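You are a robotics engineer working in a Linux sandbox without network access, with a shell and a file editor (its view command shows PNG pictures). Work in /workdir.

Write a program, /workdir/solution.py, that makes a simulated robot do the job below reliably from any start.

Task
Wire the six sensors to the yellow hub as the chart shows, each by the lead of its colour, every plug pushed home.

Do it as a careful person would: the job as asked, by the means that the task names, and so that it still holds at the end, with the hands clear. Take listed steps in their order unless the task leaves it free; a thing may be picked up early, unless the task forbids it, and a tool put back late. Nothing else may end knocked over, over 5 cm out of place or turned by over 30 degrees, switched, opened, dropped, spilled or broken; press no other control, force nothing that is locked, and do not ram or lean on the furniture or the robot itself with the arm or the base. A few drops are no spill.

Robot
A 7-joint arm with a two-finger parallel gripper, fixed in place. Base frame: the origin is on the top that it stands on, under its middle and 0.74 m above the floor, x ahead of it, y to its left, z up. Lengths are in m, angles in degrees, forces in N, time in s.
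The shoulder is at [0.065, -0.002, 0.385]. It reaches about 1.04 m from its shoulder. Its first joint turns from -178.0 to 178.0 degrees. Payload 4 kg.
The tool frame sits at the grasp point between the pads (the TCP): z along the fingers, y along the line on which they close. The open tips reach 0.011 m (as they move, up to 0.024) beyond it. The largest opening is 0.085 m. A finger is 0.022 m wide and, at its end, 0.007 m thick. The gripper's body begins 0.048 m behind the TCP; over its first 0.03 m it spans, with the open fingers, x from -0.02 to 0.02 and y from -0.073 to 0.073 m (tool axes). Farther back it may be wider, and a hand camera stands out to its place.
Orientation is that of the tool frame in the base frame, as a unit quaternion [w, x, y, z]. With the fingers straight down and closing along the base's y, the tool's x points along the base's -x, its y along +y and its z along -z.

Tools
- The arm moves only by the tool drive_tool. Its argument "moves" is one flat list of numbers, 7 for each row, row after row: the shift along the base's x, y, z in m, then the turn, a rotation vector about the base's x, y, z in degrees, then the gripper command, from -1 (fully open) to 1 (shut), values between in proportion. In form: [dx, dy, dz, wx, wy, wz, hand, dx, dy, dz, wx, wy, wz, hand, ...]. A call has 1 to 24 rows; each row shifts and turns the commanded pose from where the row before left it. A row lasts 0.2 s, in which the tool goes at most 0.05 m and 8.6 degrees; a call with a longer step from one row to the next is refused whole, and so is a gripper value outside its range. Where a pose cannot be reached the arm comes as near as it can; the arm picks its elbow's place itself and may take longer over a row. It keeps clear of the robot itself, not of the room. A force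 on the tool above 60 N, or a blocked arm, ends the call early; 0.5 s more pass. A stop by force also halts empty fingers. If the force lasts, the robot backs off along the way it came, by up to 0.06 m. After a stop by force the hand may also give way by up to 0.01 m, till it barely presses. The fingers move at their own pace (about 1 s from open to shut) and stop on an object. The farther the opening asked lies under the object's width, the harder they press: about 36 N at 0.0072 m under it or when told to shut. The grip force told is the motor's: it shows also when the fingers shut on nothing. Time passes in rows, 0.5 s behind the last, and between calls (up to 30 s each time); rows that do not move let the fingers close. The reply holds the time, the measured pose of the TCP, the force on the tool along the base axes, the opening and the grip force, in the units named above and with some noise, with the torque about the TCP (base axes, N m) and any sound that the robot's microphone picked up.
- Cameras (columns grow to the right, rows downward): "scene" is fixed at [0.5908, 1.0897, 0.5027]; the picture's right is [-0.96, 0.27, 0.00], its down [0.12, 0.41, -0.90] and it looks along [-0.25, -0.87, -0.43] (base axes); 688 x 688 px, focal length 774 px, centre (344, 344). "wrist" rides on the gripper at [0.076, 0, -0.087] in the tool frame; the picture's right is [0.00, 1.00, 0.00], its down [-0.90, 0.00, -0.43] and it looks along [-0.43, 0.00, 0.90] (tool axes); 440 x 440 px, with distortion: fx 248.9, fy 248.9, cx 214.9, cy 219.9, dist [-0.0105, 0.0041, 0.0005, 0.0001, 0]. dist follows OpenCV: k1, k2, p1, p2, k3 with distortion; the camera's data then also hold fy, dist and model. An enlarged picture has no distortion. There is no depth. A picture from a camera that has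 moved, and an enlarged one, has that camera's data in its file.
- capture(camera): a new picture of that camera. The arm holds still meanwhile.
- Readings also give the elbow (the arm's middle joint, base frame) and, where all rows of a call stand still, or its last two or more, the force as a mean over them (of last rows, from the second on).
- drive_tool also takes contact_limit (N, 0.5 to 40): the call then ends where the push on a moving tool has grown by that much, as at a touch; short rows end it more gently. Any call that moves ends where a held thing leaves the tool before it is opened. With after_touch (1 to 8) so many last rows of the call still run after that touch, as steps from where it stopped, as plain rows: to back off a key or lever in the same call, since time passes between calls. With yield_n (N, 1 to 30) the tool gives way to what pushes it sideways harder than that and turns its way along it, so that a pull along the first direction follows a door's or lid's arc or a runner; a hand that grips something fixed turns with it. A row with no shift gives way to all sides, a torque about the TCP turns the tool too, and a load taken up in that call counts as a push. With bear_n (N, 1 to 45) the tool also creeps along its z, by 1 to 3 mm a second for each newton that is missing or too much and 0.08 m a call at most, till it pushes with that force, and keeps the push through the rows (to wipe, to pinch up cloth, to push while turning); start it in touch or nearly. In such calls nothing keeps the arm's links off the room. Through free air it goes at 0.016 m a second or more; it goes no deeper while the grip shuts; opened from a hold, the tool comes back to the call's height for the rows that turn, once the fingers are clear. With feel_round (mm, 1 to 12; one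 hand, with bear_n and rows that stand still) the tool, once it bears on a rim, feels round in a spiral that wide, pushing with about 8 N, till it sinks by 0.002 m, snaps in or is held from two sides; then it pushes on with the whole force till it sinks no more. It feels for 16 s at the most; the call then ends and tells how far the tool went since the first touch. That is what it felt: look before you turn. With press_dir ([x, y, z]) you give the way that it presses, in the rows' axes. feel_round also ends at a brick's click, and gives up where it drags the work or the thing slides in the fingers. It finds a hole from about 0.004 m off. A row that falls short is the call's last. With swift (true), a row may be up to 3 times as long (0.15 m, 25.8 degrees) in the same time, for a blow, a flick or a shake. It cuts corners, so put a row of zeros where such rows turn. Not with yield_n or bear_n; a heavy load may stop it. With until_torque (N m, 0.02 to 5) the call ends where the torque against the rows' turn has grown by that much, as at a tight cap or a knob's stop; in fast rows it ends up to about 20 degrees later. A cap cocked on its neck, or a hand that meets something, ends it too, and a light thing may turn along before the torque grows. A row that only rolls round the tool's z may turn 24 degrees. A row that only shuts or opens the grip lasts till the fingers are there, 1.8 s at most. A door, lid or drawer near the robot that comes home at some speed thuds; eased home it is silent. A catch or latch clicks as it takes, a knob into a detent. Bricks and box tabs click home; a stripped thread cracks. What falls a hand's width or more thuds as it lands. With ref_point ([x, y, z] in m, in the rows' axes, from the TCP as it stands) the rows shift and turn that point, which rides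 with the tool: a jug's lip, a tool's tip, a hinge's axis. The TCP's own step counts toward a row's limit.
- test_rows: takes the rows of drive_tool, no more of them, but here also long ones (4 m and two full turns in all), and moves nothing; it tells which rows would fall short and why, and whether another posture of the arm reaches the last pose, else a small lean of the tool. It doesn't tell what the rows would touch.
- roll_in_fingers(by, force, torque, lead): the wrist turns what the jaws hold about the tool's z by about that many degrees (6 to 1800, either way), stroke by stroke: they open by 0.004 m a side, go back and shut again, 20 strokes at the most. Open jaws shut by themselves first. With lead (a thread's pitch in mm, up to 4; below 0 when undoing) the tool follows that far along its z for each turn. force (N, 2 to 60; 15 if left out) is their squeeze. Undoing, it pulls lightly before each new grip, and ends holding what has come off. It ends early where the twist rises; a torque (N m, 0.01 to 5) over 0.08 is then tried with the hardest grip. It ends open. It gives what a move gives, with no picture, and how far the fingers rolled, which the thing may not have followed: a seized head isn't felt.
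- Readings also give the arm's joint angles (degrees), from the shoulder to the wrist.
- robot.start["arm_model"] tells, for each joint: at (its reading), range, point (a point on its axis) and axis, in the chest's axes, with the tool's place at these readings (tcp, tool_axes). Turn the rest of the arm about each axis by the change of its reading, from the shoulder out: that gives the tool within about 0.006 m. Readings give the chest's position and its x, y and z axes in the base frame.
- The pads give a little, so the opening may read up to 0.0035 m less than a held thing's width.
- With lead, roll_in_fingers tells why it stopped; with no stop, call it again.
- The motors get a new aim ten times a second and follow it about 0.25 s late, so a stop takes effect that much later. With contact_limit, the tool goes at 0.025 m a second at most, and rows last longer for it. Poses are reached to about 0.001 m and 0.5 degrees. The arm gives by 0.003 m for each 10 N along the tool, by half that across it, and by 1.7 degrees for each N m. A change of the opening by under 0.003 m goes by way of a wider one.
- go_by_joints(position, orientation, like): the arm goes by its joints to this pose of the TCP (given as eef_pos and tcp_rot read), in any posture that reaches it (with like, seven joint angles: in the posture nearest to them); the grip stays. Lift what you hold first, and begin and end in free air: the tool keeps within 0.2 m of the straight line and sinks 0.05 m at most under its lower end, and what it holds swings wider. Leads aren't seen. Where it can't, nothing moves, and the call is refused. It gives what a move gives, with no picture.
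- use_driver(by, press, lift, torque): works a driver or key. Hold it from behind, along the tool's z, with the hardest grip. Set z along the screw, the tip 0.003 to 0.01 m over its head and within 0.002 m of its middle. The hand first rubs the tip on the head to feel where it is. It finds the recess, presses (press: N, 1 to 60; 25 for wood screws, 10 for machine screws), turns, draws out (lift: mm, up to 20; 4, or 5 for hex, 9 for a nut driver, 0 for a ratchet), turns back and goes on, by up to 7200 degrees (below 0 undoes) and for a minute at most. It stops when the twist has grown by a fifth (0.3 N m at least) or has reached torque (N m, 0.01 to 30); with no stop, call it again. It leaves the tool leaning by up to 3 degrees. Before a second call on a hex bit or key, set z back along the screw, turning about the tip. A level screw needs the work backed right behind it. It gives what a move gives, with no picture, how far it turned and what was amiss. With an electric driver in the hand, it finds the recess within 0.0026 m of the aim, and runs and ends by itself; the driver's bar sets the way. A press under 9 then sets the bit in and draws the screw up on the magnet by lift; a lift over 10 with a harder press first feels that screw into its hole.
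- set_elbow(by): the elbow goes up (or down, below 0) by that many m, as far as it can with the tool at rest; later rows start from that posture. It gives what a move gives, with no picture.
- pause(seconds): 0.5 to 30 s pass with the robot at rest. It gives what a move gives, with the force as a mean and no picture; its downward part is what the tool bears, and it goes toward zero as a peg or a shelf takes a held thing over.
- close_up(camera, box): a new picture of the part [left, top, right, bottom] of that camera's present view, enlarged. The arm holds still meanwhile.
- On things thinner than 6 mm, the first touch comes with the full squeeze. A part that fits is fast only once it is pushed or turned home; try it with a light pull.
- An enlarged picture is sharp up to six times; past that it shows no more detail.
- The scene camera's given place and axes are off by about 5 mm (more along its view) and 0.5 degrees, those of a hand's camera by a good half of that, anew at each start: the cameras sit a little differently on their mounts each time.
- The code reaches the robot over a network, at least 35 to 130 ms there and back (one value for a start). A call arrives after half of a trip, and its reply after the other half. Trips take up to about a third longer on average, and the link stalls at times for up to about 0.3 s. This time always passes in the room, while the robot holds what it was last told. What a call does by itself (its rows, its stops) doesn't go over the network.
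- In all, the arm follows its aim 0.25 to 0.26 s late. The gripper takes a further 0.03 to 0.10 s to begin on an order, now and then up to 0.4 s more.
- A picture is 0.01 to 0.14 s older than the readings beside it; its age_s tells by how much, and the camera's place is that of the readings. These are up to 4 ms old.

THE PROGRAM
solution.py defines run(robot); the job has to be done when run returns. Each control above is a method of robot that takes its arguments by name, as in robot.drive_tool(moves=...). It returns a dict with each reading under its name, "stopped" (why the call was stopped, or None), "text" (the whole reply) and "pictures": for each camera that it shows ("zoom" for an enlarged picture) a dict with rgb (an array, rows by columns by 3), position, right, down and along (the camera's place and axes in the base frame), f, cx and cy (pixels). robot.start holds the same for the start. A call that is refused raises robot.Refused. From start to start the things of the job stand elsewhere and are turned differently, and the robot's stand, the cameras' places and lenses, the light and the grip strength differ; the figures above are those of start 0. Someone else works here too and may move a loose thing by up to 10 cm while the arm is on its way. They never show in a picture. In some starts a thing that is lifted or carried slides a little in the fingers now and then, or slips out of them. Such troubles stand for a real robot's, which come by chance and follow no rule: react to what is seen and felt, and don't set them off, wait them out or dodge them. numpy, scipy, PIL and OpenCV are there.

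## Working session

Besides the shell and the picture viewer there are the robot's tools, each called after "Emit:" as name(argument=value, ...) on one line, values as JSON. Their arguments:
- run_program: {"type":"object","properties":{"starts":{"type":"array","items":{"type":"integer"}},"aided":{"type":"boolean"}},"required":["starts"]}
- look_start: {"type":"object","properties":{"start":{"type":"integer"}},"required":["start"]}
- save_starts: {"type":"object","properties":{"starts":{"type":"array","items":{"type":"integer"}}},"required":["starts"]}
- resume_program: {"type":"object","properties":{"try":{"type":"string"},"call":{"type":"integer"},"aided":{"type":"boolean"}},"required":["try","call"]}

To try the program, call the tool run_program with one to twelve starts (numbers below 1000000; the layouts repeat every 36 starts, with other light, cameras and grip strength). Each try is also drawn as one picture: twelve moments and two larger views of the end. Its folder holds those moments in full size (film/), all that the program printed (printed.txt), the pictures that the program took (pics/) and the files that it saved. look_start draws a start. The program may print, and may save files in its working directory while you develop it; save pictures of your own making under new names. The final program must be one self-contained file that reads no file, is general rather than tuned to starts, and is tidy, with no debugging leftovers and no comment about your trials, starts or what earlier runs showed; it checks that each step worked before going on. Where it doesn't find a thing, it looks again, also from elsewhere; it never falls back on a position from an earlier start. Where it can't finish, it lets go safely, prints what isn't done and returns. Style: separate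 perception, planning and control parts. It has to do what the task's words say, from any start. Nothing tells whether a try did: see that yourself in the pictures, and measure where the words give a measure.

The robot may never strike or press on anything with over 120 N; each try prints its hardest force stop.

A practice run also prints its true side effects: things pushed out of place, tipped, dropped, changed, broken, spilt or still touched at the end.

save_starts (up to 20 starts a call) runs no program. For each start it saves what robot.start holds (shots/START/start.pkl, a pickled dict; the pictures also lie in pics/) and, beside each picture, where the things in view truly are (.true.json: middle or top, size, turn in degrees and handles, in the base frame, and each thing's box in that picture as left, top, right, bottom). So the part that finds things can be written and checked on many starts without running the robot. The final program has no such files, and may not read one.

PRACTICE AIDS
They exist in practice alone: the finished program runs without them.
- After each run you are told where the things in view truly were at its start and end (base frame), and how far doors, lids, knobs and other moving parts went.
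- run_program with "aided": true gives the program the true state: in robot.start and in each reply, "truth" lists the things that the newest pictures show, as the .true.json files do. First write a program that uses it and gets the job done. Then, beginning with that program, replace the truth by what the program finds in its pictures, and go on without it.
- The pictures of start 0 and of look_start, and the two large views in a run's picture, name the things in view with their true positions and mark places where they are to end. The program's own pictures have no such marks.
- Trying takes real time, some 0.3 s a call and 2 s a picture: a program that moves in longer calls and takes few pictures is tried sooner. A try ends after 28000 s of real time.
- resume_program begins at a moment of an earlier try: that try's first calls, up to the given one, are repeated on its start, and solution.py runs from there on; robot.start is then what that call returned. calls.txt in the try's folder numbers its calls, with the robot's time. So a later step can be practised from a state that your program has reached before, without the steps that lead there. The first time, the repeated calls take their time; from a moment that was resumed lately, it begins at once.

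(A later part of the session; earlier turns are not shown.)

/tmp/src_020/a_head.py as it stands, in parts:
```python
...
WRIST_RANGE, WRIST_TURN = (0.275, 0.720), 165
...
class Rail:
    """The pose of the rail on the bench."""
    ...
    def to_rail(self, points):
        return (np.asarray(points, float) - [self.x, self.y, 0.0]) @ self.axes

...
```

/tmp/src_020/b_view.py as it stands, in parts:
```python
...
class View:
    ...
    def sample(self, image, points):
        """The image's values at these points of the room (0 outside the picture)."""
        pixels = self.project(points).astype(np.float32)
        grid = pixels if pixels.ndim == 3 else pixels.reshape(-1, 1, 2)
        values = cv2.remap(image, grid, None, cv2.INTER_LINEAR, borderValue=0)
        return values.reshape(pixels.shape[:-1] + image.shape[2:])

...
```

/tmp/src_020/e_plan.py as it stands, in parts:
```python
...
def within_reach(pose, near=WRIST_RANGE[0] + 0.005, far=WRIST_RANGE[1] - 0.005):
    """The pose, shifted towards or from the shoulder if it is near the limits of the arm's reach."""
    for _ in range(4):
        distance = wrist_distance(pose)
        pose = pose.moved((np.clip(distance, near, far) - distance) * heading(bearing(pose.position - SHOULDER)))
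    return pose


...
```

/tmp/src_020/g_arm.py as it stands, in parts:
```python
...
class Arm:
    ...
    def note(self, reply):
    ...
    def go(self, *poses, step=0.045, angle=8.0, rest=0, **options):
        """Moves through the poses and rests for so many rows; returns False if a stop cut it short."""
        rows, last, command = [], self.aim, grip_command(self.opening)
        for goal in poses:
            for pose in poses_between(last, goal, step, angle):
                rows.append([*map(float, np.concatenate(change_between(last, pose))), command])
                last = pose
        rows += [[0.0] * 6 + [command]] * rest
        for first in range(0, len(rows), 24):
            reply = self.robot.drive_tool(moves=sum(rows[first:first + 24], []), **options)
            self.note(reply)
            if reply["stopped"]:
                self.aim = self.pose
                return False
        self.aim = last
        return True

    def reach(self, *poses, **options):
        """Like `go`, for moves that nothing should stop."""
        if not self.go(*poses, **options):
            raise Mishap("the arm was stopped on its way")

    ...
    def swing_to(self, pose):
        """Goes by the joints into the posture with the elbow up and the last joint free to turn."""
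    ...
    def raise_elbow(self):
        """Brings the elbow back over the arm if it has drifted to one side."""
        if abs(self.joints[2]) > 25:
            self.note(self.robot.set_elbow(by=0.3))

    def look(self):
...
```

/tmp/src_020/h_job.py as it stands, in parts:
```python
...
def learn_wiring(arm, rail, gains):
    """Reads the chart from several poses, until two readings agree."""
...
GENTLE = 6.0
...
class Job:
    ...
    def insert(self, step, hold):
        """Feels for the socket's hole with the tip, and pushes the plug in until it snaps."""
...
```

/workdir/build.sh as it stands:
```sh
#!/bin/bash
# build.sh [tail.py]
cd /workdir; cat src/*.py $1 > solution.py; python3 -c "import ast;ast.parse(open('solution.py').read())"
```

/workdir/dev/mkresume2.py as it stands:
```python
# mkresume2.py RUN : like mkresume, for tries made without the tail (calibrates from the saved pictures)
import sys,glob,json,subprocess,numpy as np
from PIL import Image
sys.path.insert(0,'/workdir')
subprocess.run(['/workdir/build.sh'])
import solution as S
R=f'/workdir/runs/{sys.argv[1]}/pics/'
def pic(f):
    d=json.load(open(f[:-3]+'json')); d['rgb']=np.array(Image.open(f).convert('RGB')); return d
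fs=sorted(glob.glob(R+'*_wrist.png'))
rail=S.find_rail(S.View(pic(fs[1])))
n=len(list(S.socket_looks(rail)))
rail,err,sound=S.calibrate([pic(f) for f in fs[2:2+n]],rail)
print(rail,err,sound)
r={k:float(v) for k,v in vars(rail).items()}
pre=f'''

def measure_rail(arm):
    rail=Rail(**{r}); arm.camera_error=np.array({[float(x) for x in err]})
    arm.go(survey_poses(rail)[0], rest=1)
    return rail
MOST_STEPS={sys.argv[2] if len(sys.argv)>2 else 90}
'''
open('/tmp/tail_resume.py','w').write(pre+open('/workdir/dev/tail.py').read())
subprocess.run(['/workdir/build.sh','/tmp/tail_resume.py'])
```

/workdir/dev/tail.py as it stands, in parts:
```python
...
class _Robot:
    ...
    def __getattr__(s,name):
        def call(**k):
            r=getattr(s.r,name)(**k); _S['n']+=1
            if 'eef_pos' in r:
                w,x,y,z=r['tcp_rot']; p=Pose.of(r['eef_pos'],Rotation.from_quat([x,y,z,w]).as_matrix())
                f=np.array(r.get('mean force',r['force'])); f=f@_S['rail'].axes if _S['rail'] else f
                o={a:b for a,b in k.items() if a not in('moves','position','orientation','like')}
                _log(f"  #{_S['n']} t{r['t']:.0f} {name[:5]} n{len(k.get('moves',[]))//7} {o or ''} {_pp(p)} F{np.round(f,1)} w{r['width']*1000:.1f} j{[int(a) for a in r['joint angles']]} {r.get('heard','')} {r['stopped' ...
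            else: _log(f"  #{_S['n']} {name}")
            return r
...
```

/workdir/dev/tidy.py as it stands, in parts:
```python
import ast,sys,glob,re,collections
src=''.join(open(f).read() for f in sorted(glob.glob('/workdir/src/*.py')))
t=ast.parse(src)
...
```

```bash
cd /workdir; ./build.sh; grep -n "def within_reach" -B32 -A26 solution.py | cut -c1-150; grep -n "^class Bench" -A78 solution.py | cut -c1-150; grep -n "within_reach" solution.py | cut -c1-170
```

```text
886-
887-def search_poses():
888-    """Poses that look over the bench all round the robot."""
889-    return [looking_pose(0.36 * heading(azimuth) + 0.52 * UP, 0.50 * heading(azimuth), azimuth + 90, -12)
890-            for azimuth in (60, 20, -20, -60, -100, 100, 140)]
891-
892-
893-def socket_looks(rail):
894-    """Poses that see the sockets with the tool turned and leaning in different ways."""
895-    looks = [((0.0, 0.15, 0.28), 0.0, 0, 0), ((0.06, 0.15, 0.18), 0.19, 40, -10),
896-             ((0.0, 0.19, 0.17), 0.0, 0, -14), ((-0.04, 0.15, 0.18), -0.17, -40, -10),
897-             ((0.0, 0.14, 0.23), 0.0, -90, -10), ((0.0, 0.14, 0.23), 0.0, -180, -28)]
898-    return [looking_pose(rail.to_base(camera), rail.to_base([u, 0.0, SOCKET_Z]), rail.yaw + 90 + skew, below)
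899-            for camera, u, skew, below in looks]
900-
901-
902-def inspection_pose(rail, sockets, variant):
903-    """A pose that sees the plugs in these sockets from above."""
904-    u = np.mean([SOCKET_U[socket] for socket in sockets])
905-    camera = rail.to_base([u + 0.03 * variant, 0.075 + 0.04 * variant, 0.27])
906-    return looking_pose(camera, rail.to_base([u, 0.02, SOCKET_Z]), rail.yaw + 90, -8)
907-
908-
909-def wrist_turn(pose):
910-    """The last joint's angle at this pose, with the elbow straight up."""
911-    return wrapped(pose.yaw - bearing(pose.position - SHOULDER) - 15) + 15
912-
913-
914-def reachable(pose):
915-    return WRIST_RANGE[0] <= wrist_distance(pose) <= WRIST_RANGE[1] and abs(wrist_turn(pose)) <= WRIST_TURN
916-
917-
918:def within_reach(pose, near=WRIST_RANGE[0] + 0.005, far=WRIST_RANGE[1] - 0.005):
919-    """The pose, shifted towards or from the shoulder if it is near the limits of the arm's reach."""
920-    for _ in range(4):
921-        distance = wrist_distance(pose)
922-        pose = pose.moved((np.clip(distance, near, far) - distance) * heading(bearing(pose.position - SHOULDER)))
923-    return pose
924-
925-
926-def change_between(start, end):
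927-    """The shift and the rotation vector that lead from one pose to the other."""
928-    return end.position - start.position, Rotation.from_matrix(end.axes @ start.axes.T).as_rotvec(degrees=True)
929-
930-
931-def poses_between(start, end, step, angle):
932-    """Poses up to `end` in steps of at most that size, on a line that is straight as far as the reach allows."""
933-    first, last = (np.array([wrist_turn(pose), pose.pitch, pose.roll]) for pose in (start, end))
934-    reach = [*WRIST_RANGE, wrist_distance(start), wrist_distance(end)]
935-
936-    def pose_at(share):
937-        position = start.position + share * (end.position - start.position)
938-        twist, pitch, roll = first + share * (last - first)
939-        return within_reach(Pose(position, bearing(position - SHOULDER) + twist, pitch, roll), min(reach), max(reach))
940-
941-    count = 1
942-    while True:
943-        poses = [pose_at(index / count) for index in range(1, count)] + [end]
944-        sizes = np.linalg.norm([change_between(*pair) for pair in zip([start] + poses, poses)], axis=-1)
978:class Bench:
979-    """The result of a survey, and what it leaves room for."""
980-
981-    def __init__(self, rail, wiring, leads):
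982-        self.rail, self.wiring, self.leads = rail, wiring, leads
983-        self.plugs = [(plug, socket) for lead in leads for plug, socket in zip(lead.ends, lead.sockets)]
984-        parts = [(lead.colour, lead.cable, CABLE_RADIUS) for lead in leads]
985-        for plug, _ in self.plugs:
986-            parts += [(plug.colour, plug.back(np.linspace(0.016, 0.038, 6)), PLUG_RADIUS),
987-                      (plug.colour, plug.back(np.array([0.003, 0.008, 0.044, 0.049])), 0.0045)]
988-        self.points = np.vstack([points for _, points, _ in parts])
989-        self.colours = np.concatenate([[colour] * len(points) for colour, points, _ in parts])
990-        self.radii = np.concatenate([[radius] * len(points) for _, points, radius in parts])
991-        self.anchored = np.isin(self.colours, [plug.colour for plug, socket in self.plugs if socket])
992-
993-    def hand_gap(self, pose, opening, own=None):
994-        """The distance from the hand to the nearest fixed thing or plug in a socket, other than `own`."""
995-        points = pose.position + hand_points(opening) @ pose.axes.T
996-        local = self.rail.to_rail(points)
997-        gaps = [box_distance(points, STAND_BOX) - 0.008]
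998-        gaps += [box_distance(local, box) for box in (RAIL_BOX, CHART_BOX, TOOL_RACK_BOX)]
999-        for _, socket in self.plugs:
1000-            if socket and socket != own:
1001-                axis = ((SOCKET_U[socket],) * 2, (0.0, 0.036), (SOCKET_Z,) * 2)
1002-                gaps.append(box_distance(local, axis) - PLUG_RADIUS)
1003-        return np.min(gaps)
1004-
1005-    def fits(self, pose, opening, own=None):
1006-        return reachable(pose) and self.hand_gap(pose, opening, own) > 0.002
1007-
1008-    def fingers_free(self, pose, opening, colour):
1009-        """Whether nothing but the lead to be gripped lies under or between the fingers; low cables give way."""
1010-        low = (self.radii == CABLE_RADIUS) & (self.points[:, 2] < 0.009)
1011-        points = self.points - np.outer(low * (self.points[:, 2] - CABLE_RADIUS), UP)
1012-        x, y, z = ((points - pose.position) @ pose.axes).T
1013-        gripped = (self.colours == colour) & (np.abs(y) < 0.008)
1014-        return not np.any(~gripped & (np.abs(x) < FINGER_HALF_WIDTH + self.radii) & (z - self.radii < FINGER_REACH)
1015-                          & (np.abs(y) < opening / 2 + FINGER_THICKNESS + self.radii + 0.0005))
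1016-
1017-    def covered(self, colour, points, reach):
1018-        """For each point of a lead, whether another lead passes over it within this reach."""
1019-        others = self.points[self.colours != colour]
1020-        near = np.linalg.norm(points[:, None, :2] - others[:, :2], axis=-1) < reach
1021-        return np.any(near & (others[:, 2] > points[:, 2:] + 0.004), axis=1)
1022-
1023-    def in_the_way(self, colour, spot, shifts):
1024-        """For each low move of the fingers from the spot, how far they would run into other plugged-in leads."""
1025-        hanging = self.points[self.anchored & (self.colours != colour), :2]
1026-        ways = spot[:2] + np.linspace(0, 1, 25)[:, None, None] * shifts[:, :2]
1027-        gaps = cKDTree(np.vstack([hanging, [9.0, 9.0]])).query(ways)[0]
1028-        closing = np.maximum.accumulate(np.minimum(gaps, 0.022)) - gaps
1029-        return np.maximum(closing.max(0), 0) * np.where(gaps[2:].min(0) < 0.005, 3, 1)
1030-
1031-    def overhangs(self, lead, plug):
1032-        """Whether the lead is seen to run to the bench's edge, and this plug of it lies on the edge or beyond."""
1033-        return (self.rail.to_rail(lead.cable)[:, 1].max(initial=0.0) > BENCH_EDGE_V - 0.035
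1034-                and self.rail.to_rail(plug.middle)[1] > BENCH_EDGE_V - 0.008)
1035-
1036-    def pushes_to_edge(self, lead, spot, shift):
1037-        """Whether moving the lead from this spot could carry a lead that no socket holds to the bench's edge."""
1038-        shares, outward = np.linspace(0, 1, 9), self.rail.outward
1039-        moved = np.vstack([spot, lead.path[np.linalg.norm(lead.path - spot, axis=1) < 0.12]])
1040-        swept = (moved + shares[:, None, None] * shift)[..., :2]
1041-        for other in self.leads:
1042-            if other.ends and not any(other.sockets):
1043-                touching = cKDTree(other.path[:, :2]).query(swept)[0].min(1) < 0.012
1044-                push = shift * (1 - shares[touching].min(initial=1.0))
1045-                for plug in other.ends:
1046-                    gain = max(push @ outward, (push @ plug.way) * (plug.way @ outward))
1047-                    if gain > max(BENCH_EDGE_V - 0.025 - self.rail.to_rail(plug.middle)[1], 0.005):
1048-                        return True
1049-        return False
1050-
1051-    def awkwardness(self, colour, middles, ways):
1052-        """For each place and direction of a plug, how hard it would be to grip there (0 if easy)."""
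1053-        u, v, _ = self.rail.to_rail(middles).T
1054-        radius = np.linalg.norm((middles - SHOULDER)[:, :2], axis=1)
1055-        rail_gap = np.hypot(np.maximum(np.abs(u) - RAIL_BOX[0][1], 0) * 2, np.maximum(v, 0))
1056-        others = cKDTree(np.vstack([self.points[self.colours != colour, :2], [9.0, 9.0]]))
918:def within_reach(pose, near=WRIST_RANGE[0] + 0.005, far=WRIST_RANGE[1] - 0.005):
939:        return within_reach(Pose(position, bearing(position - SHOULDER) + twist, pitch, roll), min(reach), max(reach))
1167:    return [within_reach(pose.at_height(height)) for pose in (risen, end)]
1546:    arm.go(within_reach(arm.aim.at_height(0.42)))
1669:        beside = [within_reach(high.moved(side * 0.05 * grip.pose.axes[:, 1])) for side in (1, -1)]
1672:        arm.reach(within_reach(aside.moved(0.06 * UP)), aside, rest=1)
1674:        arm.reach(within_reach(high), within_reach(above, *WRIST_RANGE), step=0.02, rest=1)
1808:            if arm.go(within_reach(arm.aim.at_height(max(CLEAR_Z, arm.aim.position[2]))), contact_limit=limit):
1823:        slack = within_reach(arm.aim.moved(0.03 * self.rail.outward).at_height(max(height - 0.04, min(height, 0.115))))
```

```bash
cd /workdir; python3 - <<'E'
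import glob,re
for R in sorted(glob.glob('runs/02[02]_*')+glob.glob('runs/01[456]_*')):
    try: L=open(R+'/log.txt').read()
    except: continue
    js=[list(map(int,m.split(','))) for m in re.findall(r' j\[([^\]]*)\]',L)]
    import numpy as np
    J=np.array(js)
    n=(abs(J[:,2])>80).sum()
    if n or J[:,1].min()<-30: print(R[5:],int(R.split('start')[1])%36,'n|j3|>80',n,'j1',J[:,0].min(),J[:,0].max(),'j2',J[:,1].min(),'j3',J[:,2].min(),J[:,2].max())
E
```

```text
014_start0 0 n|j3|>80 4 j1 -63 102 j2 -11 j3 -116 57
014_start1 1 n|j3|>80 1 j1 -89 38 j2 2 j3 -48 84
014_start27 27 n|j3|>80 1 j1 -11 91 j2 3 j3 -54 86
014_start29 29 n|j3|>80 1 j1 -26 83 j2 7 j3 -61 86
014_start31 31 n|j3|>80 1 j1 4 89 j2 0 j3 -33 86
015_start1008 0 n|j3|>80 3 j1 -62 102 j2 -11 j3 -116 64
016_start437343 15 n|j3|>80 2 j1 -84 81 j2 -7 j3 -99 54
022_start34776 0 n|j3|>80 6 j1 -33 175 j2 -56 j3 -40 131
```

```bash
cd /workdir; sed -n 484,492p runs/022_start34776/calls.txt; cat > solution.py <<'E'
def run(robot):
    r=robot.start
    print({k:v for k,v in r.items() if k not in ('pictures','arm_model','text')})
    print(r['text'])
    r=robot.drive_tool(moves=[0,0,0,0,0,0,-1])
    print(r['text'])
    r=robot.drive_tool(moves=[-0.02,0.02,0,0,0,0,-1]*4)
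    print({k:v for k,v in r.items() if k not in ('pictures','arm_model','text')})
    print(r['text'])
E
```

```text
484 851.2 s close_up
485 853.5 s drive_tool
486 854.4 s set_elbow
487 854.6 s close_up
488 854.8 s close_up
489 855.0 s close_up
490 856.9 s drive_tool
491 857.9 s set_elbow
492 858.0 s close_up
```

Emit:
resume_program(try="022_start34776", call=490)

```text
start 34776: the program ran to its end; ended at 859 s after 2 calls; force stops 0; side effects: none; picture: runs/023_start34776/film.png
truly, at the start (base frame, m): yellow lead middle [0.361, 0.24, 0.003]; yellow plug middle [0.493, 0.395, 0.008], turned 139.0 degrees; yellow plug middle [0.23, 0.084, 0.008], turned 145.0 degrees; green lead middle [0.368, 0.428, 0.003]; green plug middle [0.507, 0.577, 0.008], turned 132.0 degrees; green plug middle [0.209, 0.302, 0.008], turned 112.0 degrees; purple lead middle [0.535, 0.299, 0.003]; purple plug middle [0.685, 0.437, 0.008], turned 122.0 degrees; purple plug middle [0.382, 0.162, 0.008], turned 124.0 degrees; orange lead middle [0.309, 0.326, 0.003]; orange plug middle [0.463, 0.46, 0.008], turned 128.0 degrees; orange plug middle [0.152, 0.194, 0.008], turned 127.0 degrees; blue lead middle [0.353, 0.103, 0.003]; blue plug middle [0.502, 0.242, 0.008], turned 123.0 degrees; blue plug middle [0.205, -0.039, 0.008], turned 127.0 degrees; red lead middle [0.304, 0.173, 0.004]
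truly, at the end (base frame, m): yellow lead middle [0.482, 0.327, 0.026]; yellow plug middle [0.629, 0.354, 0.045], turned -8.0 degrees; yellow plug middle [0.448, 0.173, 0.045], turned -127.0 degrees; green lead middle [0.368, 0.428, 0.003]; green plug middle [0.507, 0.577, 0.008], turned 132.0 degrees; green plug middle [0.209, 0.302, 0.008], turned 112.0 degrees; purple lead middle [0.466, 0.344, 0.004]; purple plug middle [0.657, 0.418, 0.008], turned 106.0 degrees; purple plug middle [0.284, 0.254, 0.008], turned 143.0 degrees; orange lead middle [0.308, 0.325, 0.003]; orange plug middle [0.457, 0.466, 0.008], turned 128.0 degrees; orange plug middle [0.152, 0.194, 0.008], turned 127.0 degrees; blue lead middle [0.231, 0.134, 0.015]; blue plug middle [0.363, 0.165, 0.008], turned 152.0 degrees; blue plug middle [0.278, 0.004, 0.044], turned 53.0 degrees; red lead middle [0.389, 0.304, 0.004]
out of reach, approached as far as the arm can': 'row 3 (row 3: joint 1 at its end (1 is at the shoulder); short by 0.037 m and 6.0 degrees)', "joints allow a turn about the tool's z of": [240.0, -110.0], 'chest position': [0.0002, -0.0, 0.3848], 'chest axes': [[1.0, 0.0, 0.0], [0.0, 1.0, 0.0], [0.0, 0.0, 1.0]]}
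t: 856.9
eef_pos: [0.4486, 0.3071, 0.3511]
tcp_rot: [-0.08, 0.386, 0.919, 0.007]
force: [0.7, -0.5, -0.5]
torque: [0.0, -0.04, -0.02]
width: 0.0853
gripper_force: 0.1
joint angles: [175.3, -56.3, 92.3, 77.3, 47.6, 93.2, 60.4]
elbow: [0.408, -0.0185, 0.6233]
out of reach, approached as far as the arm can: row 3 (row 3: joint 1 at its end (1 is at the shoulder); short by 0.037 m and 6.0 degrees)
joints allow a turn about the tool's z of: [240.0, -110.0]
chest position: [0.0002, -0.0, 0.3848]
chest axes: [[1.0, 0.0, 0.0], [0.0, 1.0, 0.0], [0.0, 0.0, 1.0]]
t: 857.8
eef_pos: [0.4486, 0.3068, 0.3514]
tcp_rot: [-0.079, 0.386, 0.919, 0.007]
force: [0.6, 0.1, 0.1]
mean force: [0.04, -0.24, -0.08]
torque: [0.01, 0.0, 0.01]
width: 0.0853
gripper_force: 0.2
joint angles: [175.2, -56.3, 92.4, 77.3, 47.5, 93.2, 60.5]
elbow: [0.407, -0.0164, 0.6229]
joints allow a turn about the tool's z of: [240.0, -110.0]
chest position: [0.0002, -0.0, 0.3848]
chest axes: [[1.0, 0.0, 0.0], [0.0, 1.0, 0.0], [0.0, 0.0, 1.0]]
{'stopped': None, 't': 858.6, 'eef_pos': [0.4478, 0.3081, 0.3516], 'tcp_rot': [-0.08, 0.385, 0.919, 0.007], 'force': [0.1, 0.5, -0.5], 'torque': [0.01, 0.02, -0.01], 'width': 0.0853, 'gripper_force': 0.0, 'joint angles': [175.4, -57.3, 90.8, 77.3, 48.8, 94.2, 59.4], 'elbow': [0.4102, -0.0156, 0.6195], 'out of reach, approached as far as the arm can': 'row 1 (row 1: joint 1 at its end (1 is at the shoulder); short by 0.028 m and 0.0 degrees)', "joints allow a turn about the tool's z of": [240.0, -120.0], 'chest position': [0.0002, -0.0, 0.3848], 'chest axes': [[1.0, 0.0, 0.0], [0.0, 1.0, 0.0], [0.0, 0.0, 1.0]]}
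t: 858.6
eef_pos: [0.4478, 0.3081, 0.3516]
tcp_rot: [-0.08, 0.385, 0.919, 0.007]
force: [0.1, 0.5, -0.5]
torque: [0.01, 0.02, -0.01]
width: 0.0853
gripper_force: 0.0
joint angles: [175.4, -57.3, 90.8, 77.3, 48.8, 94.2, 59.4]
elbow: [0.4102, -0.0156, 0.6195]
out of reach, approached as far as the arm can: row 1 (row 1: joint 1 at its end (1 is at the shoulder); short by 0.028 m and 0.0 degrees)
joints allow a turn about the tool's z of: [240.0, -120.0]
chest position: [0.0002, -0.0, 0.3848]
chest axes: [[1.0, 0.0, 0.0], [0.0, 1.0, 0.0], [0.0, 0.0, 1.0]]
```

```bash
cd /workdir; ./build.sh; grep -n "^CHART_BOX\|^RAIL_BOX\|^STAND_BOX\|^WRIST_RANGE\|^TOOL_RACK_BOX" solution.py; grep -n "def survey_poses" -A10 solution.py; grep -l "def raise_elbow" src/*; python3 - <<'E'
import glob,re,collections
c=collections.Counter();tot=0
for R in sorted(glob.glob('runs/020_*')+glob.glob('runs/01[456]_*')):
    try: L=open(R+'/log.txt').read().splitlines()
    except: continue
    for l in L:
        if ' set_e ' in l:
            j=list(map(int,re.search(r' j\[([^\]]*)\]',l).group(1).split(',')))
            tot+=1
            c[abs(j[2])//10*10]+=1
            if abs(j[2])>55: print(R[5:],l[:140])
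print(tot,sorted(c.items()))
E
```

```text
28:RAIL_BOX = ((-0.305, 0.305), (-0.060, 0.001), (0.0, 0.082))
29:CHART_BOX = ((-0.6, 0.6), (-0.4, -0.095), (0.0, 0.35))
30:TOOL_RACK_BOX = ((0.425, 0.7), (0.06, 0.3), (0.0, 0.15))
61:STAND_BOX = ((-0.25, 0.125), (-0.11, 0.225), (0.0, 0.104))
63:WRIST_RANGE, WRIST_TURN = (0.275, 0.720), 165
873:def survey_poses(rail, variant=0):
874-    """Four poses high above the bench; every part of it is in view from two of them at least."""
875-    cameras = np.array([(-0.15, 0.09, 0.46), (0.12, 0.08, 0.46), (0.12, 0.26, 0.44), (-0.15, 0.28, 0.46)])
876-    cameras += [(0, 0, 0), (-0.06, 0.04, -0.04), (0.05, 0.02, -0.06), (0, 0.06, 0.02)][variant]
877-    return [looking_pose(rail.to_base(camera), rail.to_base([0.8 * camera[0], 0.14, 0.0]), rail.yaw + 90, -13)
878-            for camera in cameras]
879-
880-
881-def chart_looks(rail):
882-    """Poses that see the chart behind the hub."""
883-    return [looking_pose(rail.to_base(camera), rail.to_base([0.0, -0.15, 0.16]), rail.yaw + 90, -16)
src/g_arm.py
014_start0   #24 t44 set_e n0 {'by': 0.3} (-143.6,46.0,352.3) y90.1 p-18.7 r-3.7 F[-0.2 -0.1  0.8] w85.4 j[-54, 12, -62, 114, -6, 68, 130]  
014_start0   #436 t723 set_e n0 {'by': 0.3} (-142.6,46.3,351.1) y90.2 p-18.6 r-3.6 F[ 0.4 -0.4  0.2] w85.0 j[-55, 13, -64, 113, -5, 68, 129]  
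014_start30   #170 t289 set_e n0 {'by': 0.3} (-142.8,46.7,352.7) y89.7 p-18.9 r-3.9 F[-0.1  0.   0.3] w85.2 j[81, -5, 59, 123, -15, 49, 77]  
015_start1008   #407 t686 set_e n0 {'by': 0.3} (-142.1,46.0,353.3) y90.3 p-18.6 r-3.6 F[-0.1 -0.  -0.8] w84.8 j[-54, 12, -62, 113, -6, 69, 130]  
015_start1008   #481 t818 set_e n0 {'by': 0.3} (-144.6,45.3,353.8) y90.1 p-18.8 r-4.0 F[ 0.4  0.1 -0.2] w84.8 j[55, 6, 63, 116, -20, 74, 152]  
016_start437343   #247 t399 set_e n0 {'by': 0.3} (-144.6,42.4,352.0) y89.8 p-18.7 r-3.7 F[-0.6  0.1  0.5] w85.4 j[-84, 10, -99, 122, -8, 51, 80]  
016_start563674   #23 t39 set_e n0 {'by': 0.3} (-143.1,43.5,351.1) y90.2 p-18.6 r-3.6 F[0.4 0.1 0.7] w85.2 j[-46, 10, -60, 115, -10, 52, 84]  
016_start783559   #48 t83 set_e n0 {'by': 0.3} (-141.8,43.8,355.0) y90.0 p-18.7 r-3.8 F[ 0.7  0.5 -1.2] w85.4 j[85, -6, 62, 123, -13, 49, 75]  
509 [(0, 34), (10, 123), (20, 203), (30, 79), (40, 49), (50, 14), (60, 6), (90, 1)]
```

```bash
cd /workdir; python3 - <<'E'
import re
p='src/g_arm.py'; s=open(p).read()
s=s.replace('''        """Moves through the poses and rests for so many rows; returns False if a stop cut it short."""''','''        """Moves through the poses and rests for so many rows; returns False if it was stopped or fell short."""''')
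s=s.replace('''            if reply["stopped"]:
                self.aim = self.pose''','''            if reply["stopped"] or "out of reach" in reply["text"]:
                self.aim = self.pose''')
s=s.replace('''        """Brings the elbow back over the arm if it has drifted to one side."""
        if abs(self.joints[2]) > 25:
            self.note(self.robot.set_elbow(by=0.3))
''','''        """Brings the elbow back over the arm if it has drifted to one side, and unwinds a twisted upper arm."""
        if abs(self.joints[2]) > 25:
            self.note(self.robot.set_elbow(by=0.3))
        if abs(self.joints[2]) > 55:
            self.swing_to(self.aim)
''')
open(p,'w').write(s)
import glob
for p in glob.glob('src/*.py'):
    s=open(p).read()
    t=s.replace('''        arm.reach(within_reach(high), within_reach(above, *WRIST_RANGE), step=0.02, rest=1)''','''        arm.reach(within_reach(high), within_reach(above, *WRIST_RANGE), step=0.02, rest=1, contact_limit=2 * GENTLE)''')
    if t!=s: open(p,'w').write(t); print(p)
p='dev/tail.py'; s=open(p).read()
s=s.replace("""{r['stopped'] or ''}")""","""{r['stopped'] or ''} {['SHORT '+str(v) for q,v in r.items() if q.startswith('out of')] or ''}")""")
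open(p,'w').write(s)
E
diff -r /tmp/src_020 src; ./build.sh; python3 dev/tidy.py; awk 'length>120' solution.py | wc -l; python3 dev/mkresume2.py 021_start34776 2; grep -n "^4[6-8][0-9] " runs/022_start34776/calls.txt | tr '\n' ';' | sed 's/drive_tool/d/g; s/close_up/Z/g'
```

```text
src/h_job.py
diff -r /tmp/src_020/g_arm.py src/g_arm.py
30c30
<         """Moves through the poses and rests for so many rows; returns False if a stop cut it short."""
---
>         """Moves through the poses and rests for so many rows; returns False if it was stopped or fell short."""
40c40
<             if reply["stopped"]:
---
>             if reply["stopped"] or "out of reach" in reply["text"]:
78c78
<         """Brings the elbow back over the arm if it has drifted to one side."""
---
>         """Brings the elbow back over the arm if it has drifted to one side, and unwinds a twisted upper arm."""
80a81,82
>         if abs(self.joints[2]) > 55:
>             self.swing_to(self.aim)
diff -r /tmp/src_020/h_job.py src/h_job.py
143c143
<         arm.reach(within_reach(high), within_reach(above, *WRIST_RANGE), step=0.02, rest=1)
---
>         arm.reach(within_reach(high), within_reach(above, *WRIST_RANGE), step=0.02, rest=1, contact_limit=2 * GENTLE)
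unused top: ['run']
0
Rail(x=np.float64(0.4452860838746402), y=np.float64(0.1481580771287946), yaw=np.float64(44.97855107508322)) [-0.0017279   0.00104122 -0.00215696 -0.13025585 -0.09491729 -0.04334145] True
460:460 797.6 s Z;461:461 799.7 s d;462:462 799.9 s Z;463:463 800.1 s Z;464:464 800.3 s Z;465:465 813.0 s d;466:466 813.1 s Z;467:467 815.4 s d;468:468 815.6 s Z;469:469 817.3 s d;470:470 818.2 s d;471:471 819.8 s d;472:472 820.7 s d;473:473 821.6 s d;474:474 822.8 s d;475:475 828.1 s d;476:476 829.9 s d;477:477 830.9 s d;478:478 833.1 s d;479:479 843.2 s d;480:480 848.4 s d;481:481 850.6 s set_elbow;482:482 850.7 s Z;483:483 851.0 s Z;484:484 851.2 s Z;485:485 853.5 s d;486:486 854.4 s set_elbow;487:487 854.6 s Z;488:488 854.8 s Z;489:489 855.0 s Z;
```

```bash
cd /workdir; python3 - <<'E'
import pickle,subprocess
w=pickle.load(open('runs/022_start34776/survey01.pkl','rb'))['wiring']
s=open('/tmp/tail_resume.py').read()
s=s.replace('MOST_STEPS=2',f'MOST_STEPS=2\ndef learn_wiring(arm, rail, gains): return {w!r}\n')
open('/tmp/tail_resume.py','w').write(s)
subprocess.run(['./build.sh','/tmp/tail_resume.py']); print(w)
E
```

```text
{'yellow': ('A', '3'), 'green': ('B', '1'), 'purple': ('C', '5'), 'orange': ('D', '2'), 'blue': ('E', '6'), 'red': ('F', '4')}
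```

Emit:
resume_program(try="022_start34776", call=480)

```text
start 34776: the program ran to its end; ended at 991 s after 84 calls; force stops 0; side effects: none; picture: runs/024_start34776/film.png
truly, at the start (base frame, m): yellow lead middle [0.361, 0.24, 0.003]; yellow plug middle [0.493, 0.395, 0.008], turned 139.0 degrees; yellow plug middle [0.23, 0.084, 0.008], turned 145.0 degrees; green lead middle [0.368, 0.428, 0.003]; green plug middle [0.507, 0.577, 0.008], turned 132.0 degrees; green plug middle [0.209, 0.302, 0.008], turned 112.0 degrees; purple lead middle [0.535, 0.299, 0.003]; purple plug middle [0.685, 0.437, 0.008], turned 122.0 degrees; purple plug middle [0.382, 0.162, 0.008], turned 124.0 degrees; orange lead middle [0.309, 0.326, 0.003]; orange plug middle [0.463, 0.46, 0.008], turned 128.0 degrees; orange plug middle [0.152, 0.194, 0.008], turned 127.0 degrees; blue lead middle [0.353, 0.103, 0.003]; blue plug middle [0.502, 0.242, 0.008], turned 123.0 degrees; blue plug middle [0.205, -0.039, 0.008], turned 127.0 degrees; red lead middle [0.304, 0.173, 0.004]
truly, at the end (base frame, m): yellow lead middle [0.482, 0.328, 0.026]; yellow plug middle [0.629, 0.354, 0.045], turned -9.0 degrees; yellow plug middle [0.448, 0.173, 0.045], turned -128.0 degrees; green lead middle [0.368, 0.428, 0.003]; green plug middle [0.507, 0.577, 0.008], turned 132.0 degrees; green plug middle [0.209, 0.302, 0.008], turned 112.0 degrees; purple lead middle [0.415, 0.277, 0.014]; purple plug middle [0.567, 0.397, 0.008], turned -65.0 degrees; purple plug middle [0.394, 0.119, 0.045], turned -130.0 degrees; orange lead middle [0.308, 0.325, 0.003]; orange plug middle [0.457, 0.466, 0.008], turned 128.0 degrees; orange plug middle [0.152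, 0.194, 0.008], turned 127.0 degrees; blue lead middle [0.244, 0.116, 0.022]; blue plug middle [0.367, 0.092, 0.045], turned 92.0 degrees; blue plug middle [0.278, 0.004, 0.044], turned 52.0 degrees; red lead middle [0.389, 0.304, 0.004]
Stopped: too many steps have failed.  Not done: green lead to sensor B, green lead to hub port 1, purple lead to sensor C, orange lead to sensor D, orange lead to hub port 2, red lead to sensor F, red lead to hub port 4.
surveys 2 calls 82 real 165
```

Emit:
resume_program(try="022_start34776", call=490)

```text
start 34776: the program ran to its end; ended at 999 s after 81 calls; force stops 0; side effects: none; picture: runs/025_start34776/film.png
truly, at the start (base frame, m): yellow lead middle [0.361, 0.24, 0.003]; yellow plug middle [0.493, 0.395, 0.008], turned 139.0 degrees; yellow plug middle [0.23, 0.084, 0.008], turned 145.0 degrees; green lead middle [0.368, 0.428, 0.003]; green plug middle [0.507, 0.577, 0.008], turned 132.0 degrees; green plug middle [0.209, 0.302, 0.008], turned 112.0 degrees; purple lead middle [0.535, 0.299, 0.003]; purple plug middle [0.685, 0.437, 0.008], turned 122.0 degrees; purple plug middle [0.382, 0.162, 0.008], turned 124.0 degrees; orange lead middle [0.309, 0.326, 0.003]; orange plug middle [0.463, 0.46, 0.008], turned 128.0 degrees; orange plug middle [0.152, 0.194, 0.008], turned 127.0 degrees; blue lead middle [0.353, 0.103, 0.003]; blue plug middle [0.502, 0.242, 0.008], turned 123.0 degrees; blue plug middle [0.205, -0.039, 0.008], turned 127.0 degrees; red lead middle [0.304, 0.173, 0.004]
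truly, at the end (base frame, m): yellow lead middle [0.482, 0.328, 0.026]; yellow plug middle [0.629, 0.354, 0.045], turned -9.0 degrees; yellow plug middle [0.448, 0.173, 0.045], turned -128.0 degrees; green lead middle [0.368, 0.428, 0.003]; green plug middle [0.507, 0.577, 0.008], turned 132.0 degrees; green plug middle [0.209, 0.302, 0.008], turned 112.0 degrees; purple lead middle [0.413, 0.277, 0.014]; purple plug middle [0.565, 0.396, 0.008], turned -65.0 degrees; purple plug middle [0.394, 0.119, 0.045], turned 177.0 degrees; orange lead middle [0.308, 0.325, 0.003]; orange plug middle [0.457, 0.466, 0.008], turned 128.0 degrees; orange plug middle [0.152, 0.194, 0.008], turned 127.0 degrees; blue lead middle [0.244, 0.116, 0.022]; blue plug middle [0.367, 0.092, 0.045], turned -31.0 degrees; blue plug middle [0.278, 0.004, 0.044], turned 52.0 degrees; red lead middle [0.389, 0.304, 0.004]
Stopped: too many steps have failed.  Not done: green lead to sensor B, green lead to hub port 1, purple lead to sensor C, orange lead to sensor D, orange lead to hub port 2, red lead to sensor F, red lead to hub port 4.
surveys 2 calls 79 real 168
```

```bash
cd /workdir; for r in 024 025; do grep -v "close_up\|capture" runs/${r}_start34776/log.txt | grep -v "^  alt" | cut -c1-190 | sed -n '1,17p'; echo; done; ls shots | head -3; python3 - <<'E'
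import pickle,glob
d=pickle.load(open(sorted(glob.glob('/workdir/shots/*/start.pkl'))[0],'rb'))
print(d['arm_model'])
E
```

```text
  #1 t850 drive n2  (311.4,79.0,353.0) y135.1 p-18.9 r-3.8 F[1.1 0.3 0.2] w85.3 j[108, -29, 85, 116, 11, 69, 106]   
RAIL Rail(x=0.4452860838746402, y=0.1481580771287946, yaw=44.97855107508322) [-0.0017279   0.00104122 -0.00215696 -0.13025585 -0.09491729 -0.04334145]
  #3 t851 drive n2  (-142.9,45.0,353.0) y90.2 p-18.5 r-3.3 F[-0.2 -0.2  0.1] w85.3 j[109, -29, 85, 116, 11, 69, 106]   
  #4 t854 set_e n0 {'by': 0.3} (-143.0,45.0,353.0) y90.2 p-18.6 r-3.4 F[-0.1 -0.3  0.4] w85.3 j[109, -28, 86, 116, 10, 69, 107]   ['SHORT row 1']
  #5 t861 go_by n0  (-143.0,45.6,353.8) y90.1 p-18.7 r-3.6 F[ 0.1 -0.1  0.5] w85.3 j[-21, 6, -22, 114, -14, 71, 140]   
  #9 t864 drive n7  (113.8,39.0,351.1) y90.0 p-20.0 r2.8 F[-0.1  0.4  0.7] w85.3 j[6, 39, -27, 66, -1, 84, 105]   
  #10 t865 set_e n0 {'by': 0.3} (113.4,39.1,351.4) y90.0 p-20.0 r2.8 F[-0.8  0.8 -0.4] w85.3 j[11, 38, -15, 67, -8, 85, 110]   ['SHORT row 1']
  #14 t867 drive n5  (112.6,177.8,356.4) y90.0 p2.8 r2.8 F[ 0.4  0.3 -1.2] w85.3 j[40, 29, -12, 76, 8, 77, 81]   
  #18 t870 drive n7  (-145.0,197.7,377.2) y89.7 p4.3 r-3.9 F[ 0.3 -0.7  0. ] w85.3 j[38, -10, -16, 121, 2, 65, 79]   
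SURVEY 1 call 21 undone 9 A:-0.4 3:1.1 E:-0.4
STEP connect blue plug(-49.5,76.3,7.5) grip (-49.5,76.3,24.6) y109.0 p0.0 r0.0 rad7.5 o27 -> 6 (-95.0,24.4,62.1) y90.0 p0.0 r0.0 cost -3.0
  #22 t882 drive n9  (-2.9,92.7,141.3) y108.8 p0.2 r-0.2 F[0.7 0.8 0.4] w27.6 j[29, 34, -6, 118, 7, 26, 112]   
  #24 t888 drive n8 {'contact_limit': 12.0} (-51.3,77.7,72.7) y109.3 p0.2 r-0.2 F[-0.1 -0.4 -0.1] w27.6 j[27, 43, -2, 127, 12, 9, 112]   
  REFIND (-49.5,76.3,7.5)->(-49.0,77.4,9.4) dir -71->-72 tilt 0.0->-4.5 fit 0.20
  TAKE (-49.0,77.4,24.6) y108.3 p0.0 r0.0 o27
  #26 t890 drive n1 {'contact_limit': 12.0} (-49.9,78.1,47.6) y108.2 p0.2 r-0.2 F[-0.8 -0.3  0.2] w27.6 j[28, 47, -1, 127, 12, 5, 111]   
  #27 t890 drive n1 {'contact_limit': 6} (-49.8,77.4,49.9) y108.2 p-0.2 r-0.1 F[0.2 0.1 0.4] w27.6 j[27, 47, -2, 127, 12, 6, 111]   

  #1 t859 drive n7  (310.3,79.7,354.0) y134.8 p-18.5 r-3.7 F[1.2 0.3 0.2] w85.3 j[123, -60, 62, 116, 35, 86, 64]   
RAIL Rail(x=0.4452860838746402, y=0.1481580771287946, yaw=44.97855107508322) [-0.0017279   0.00104122 -0.00215696 -0.13025585 -0.09491729 -0.04334145]
  #3 t860 drive n2  (-143.0,45.6,353.9) y90.0 p-18.8 r-3.7 F[-0.2 -0.2  0.1] w85.3 j[123, -60, 62, 116, 35, 86, 64]   
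  #4 t864 set_e n0 {'by': 0.3} (-142.8,45.8,354.0) y90.0 p-18.7 r-3.7 F[-0.1 -0.3  0.4] w85.3 j[112, -10, 108, 116, -7, 69, 133]   ['SHORT row 1']
  #5 t871 go_by n0  (-142.4,46.1,352.9) y90.0 p-18.8 r-3.9 F[ 0.1 -0.1  0.5] w85.3 j[-24, 6, -25, 114, -14, 70, 140]   
  #9 t874 drive n7  (113.8,38.5,351.7) y89.8 p-19.8 r3.1 F[-0.1  0.4  0.7] w85.3 j[6, 39, -26, 66, -1, 85, 105]   
  #10 t875 set_e n0 {'by': 0.3} (113.8,38.5,351.7) y89.8 p-19.8 r3.1 F[-0.3  0.1 -0.4] w85.3 j[12, 38, -15, 67, -8, 85, 110]   ['SHORT row 1']
  #14 t878 drive n5  (115.4,180.2,357.2) y90.1 p2.7 r3.0 F[1.  0.3 0.4] w85.3 j[40, 30, -12, 76, 8, 77, 81]   
  #18 t880 drive n7  (-145.1,198.9,378.6) y89.8 p4.5 r-3.6 F[ 0.3  0.1 -0.6] w85.3 j[39, -10, -16, 120, 2, 66, 78]   
SURVEY 1 call 21 undone 9 A:-0.5 3:1.3 E:-0.6
STEP connect blue plug(-49.5,76.2,7.5) grip (-49.5,76.2,24.6) y108.8 p0.0 r0.0 rad7.5 o27 -> 6 (-95.0,24.4,62.1) y90.0 p0.0 r0.0 cost -3.0
  #22 t892 drive n9  (-5.2,91.6,144.7) y108.8 p0.3 r0.2 F[0.1 0.1 0.5] w27.5 j[29, 34, -5, 118, 7, 27, 113]   
  #24 t898 drive n8 {'contact_limit': 12.0} (-51.5,76.6,74.0) y108.8 p0.3 r0.2 F[ 0.1  0.3 -0.7] w27.5 j[27, 42, -2, 127, 11, 9, 112]   
  REFIND (-49.5,76.2,7.5)->(-48.9,77.1,9.0) dir -71->-72 tilt 0.0->-5.0 fit 0.21
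  TAKE (-48.9,77.1,24.6) y108.3 p0.0 r0.0 o27
  #26 t900 drive n1 {'contact_limit': 12.0} (-50.1,77.6,48.7) y108.2 p0.3 r0.2 F[0.5 0.1 0.1] w27.5 j[28, 47, -1, 127, 11, 5, 111]   
  #27 t900 drive n1 {'contact_limit': 6} (-49.4,76.4,50.1) y108.2 p-0.2 r0.2 F[-0.4 -0.1 -0.5] w27.5 j[27, 47, -2, 126, 12, 6, 112]   

0
1
10
{'at': [70.85, 24.19, -11.71, 100.15, 5.74, 56.24, 95.25], 'range': [[-175.0, 175.0], [-126.0, 126.0], [-175.0, 175.0], [2.0, 145.0], [-175.0, 175.0], [-117.0, 117.0], [-175.0, 175.0]], 'point': [[0.06, 0.0, -0.1283], [0.0651, -0.0018, 0.0], [0.0994, 0.0776, 0.1919], [0.1214, 0.16, 0.3844], [0.131, 0.3334, 0.2691], [0.1389, 0.4212, 0.2102], [0.1387, 0.4212, 0.0427]], 'axis': [[0.0, 0.0, 1.0], [-0.9446, 0.3281, 0.0], [-0.1345, -0.3871, -0.9122], [-0.9857, 0.1464, 0.0831], [-0.0761, -0.8278, 0.5558], [-0.9958, 0.0915, 0.0], [0.0, 0.0001, 1.0]], 'slides': [False, False, False, False, False, False, False], 'tcp': [0.1387, 0.4211, -0.0993], 'tool_axes': [[-1.0, 0.0001, 0.0], [0.0001, 1.0, -0.0001], [0.0, -0.0001, -1.0]]}
```

```bash
cd /workdir; ./build.sh; python3 - <<'E'
import pickle,numpy as np,sys
from scipy.spatial.transform import Rotation as R
sys.path.insert(0,'.')
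import solution as S
m=pickle.load(open('shots/0/start.pkl','rb'))['arm_model']
rail=S.Rail(0.44529,0.14816,44.98)
def fk(q):
    p=np.array([m['tcp'],m['point'][3],m['point'][5]],float)
    for i in reversed(range(7)):
        r=R.from_rotvec(np.radians(q[i]-m['at'][i])*np.array(m['axis'][i])); c=np.array(m['point'][i])
        n=r.apply(p-c)+c
        p[0]=n[0]
        if i<3: p[1]=n[1]
        if i<5: p[2]=n[2]
    return p+[0,0,.385]
for a,b in (([109,-28,86,116,10,69,107],[-21,6,-22,114,-14,71,140]),([112,-10,108,116,-7,69,133],[-24,6,-25,114,-14,70,140])):
    for s in np.linspace(0,1,6):
        p=fk(np.array(a)*(1-s)+np.array(b)*s)
        print('tcp(u,v,z)',np.round(rail.to_rail(p[0])*1000),'elbow',np.round(p[1]*1000))
    print()
E
python3 -c "
import random
r=random.SystemRandom()
want=[0,0,15,30,1,27]
want+=r.sample([l for l in range(36) if l not in want+[21,13,5,17,28,9,4,8,25,31,26]],6)
out=[r.randrange(400,27000)*36+l for l in want]
print(out,[n%36 for n in out])
"; ls runs | sed 's/.*start//' | sort -un | tr '\n' ' '; diff <(cat src/*.py) solution.py && echo final-build
```

```text
tcp(u,v,z) [-137.   43.  357.] elbow [ 133. -178.  760.]
tcp(u,v,z) [-145.   33.  400.] elbow [  51. -147.  779.]
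tcp(u,v,z) [-149.   34.  413.] elbow [ 11. -88. 794.]
tcp(u,v,z) [-148.   36.  400.] elbow [ 17. -32. 802.]
tcp(u,v,z) [-146.   38.  375.] elbow [ 55.  -6. 806.]
tcp(u,v,z) [-141.   42.  355.] elbow [ 97. -20. 804.]

tcp(u,v,z) [-139.   35.  356.] elbow [ 98. -57. 801.]
tcp(u,v,z) [-138.   29.  376.] elbow [ 67. -44. 804.]
tcp(u,v,z) [-138.   27.  380.] elbow [ 55. -22. 805.]
tcp(u,v,z) [-139.   28.  372.] elbow [ 63.  -5. 806.]
tcp(u,v,z) [-140.   32.  361.] elbow [ 81.  -4. 805.]
tcp(u,v,z) [-137.   38.  355.] elbow [ 95. -22. 804.]

[945432, 875988, 385287, 230898, 918469, 51039, 640475, 236538, 69316, 555504, 311448, 699586] [0, 0, 15, 30, 1, 27, 35, 18, 16, 24, 12, 34]
0 1 2 3 4 5 6 7 8 9 10 11 12 13 14 15 16 17 18 19 20 21 22 23 24 25 26 27 28 29 30 31 32 33 34 35 1008 2017 3026 4035 5044 6053 7062 8071 9080 10089 11098 12107 13924 14935 34776 48621 57846 109466 186152 315733 323021 372788 422181 437343 494032 518305 536209 563674 569159 586575 617205 639668 691297 706246 749208 775409 783559 796317 824102 828881 875623 887202 889430 913564 929759 950280 952432 962513 final-build
```

```bash
cd /workdir; cp -r src /tmp/src_026; wc -l solution.py; grep -c "DEV TAIL" solution.py
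```

```text
1842 solution.py
0
```

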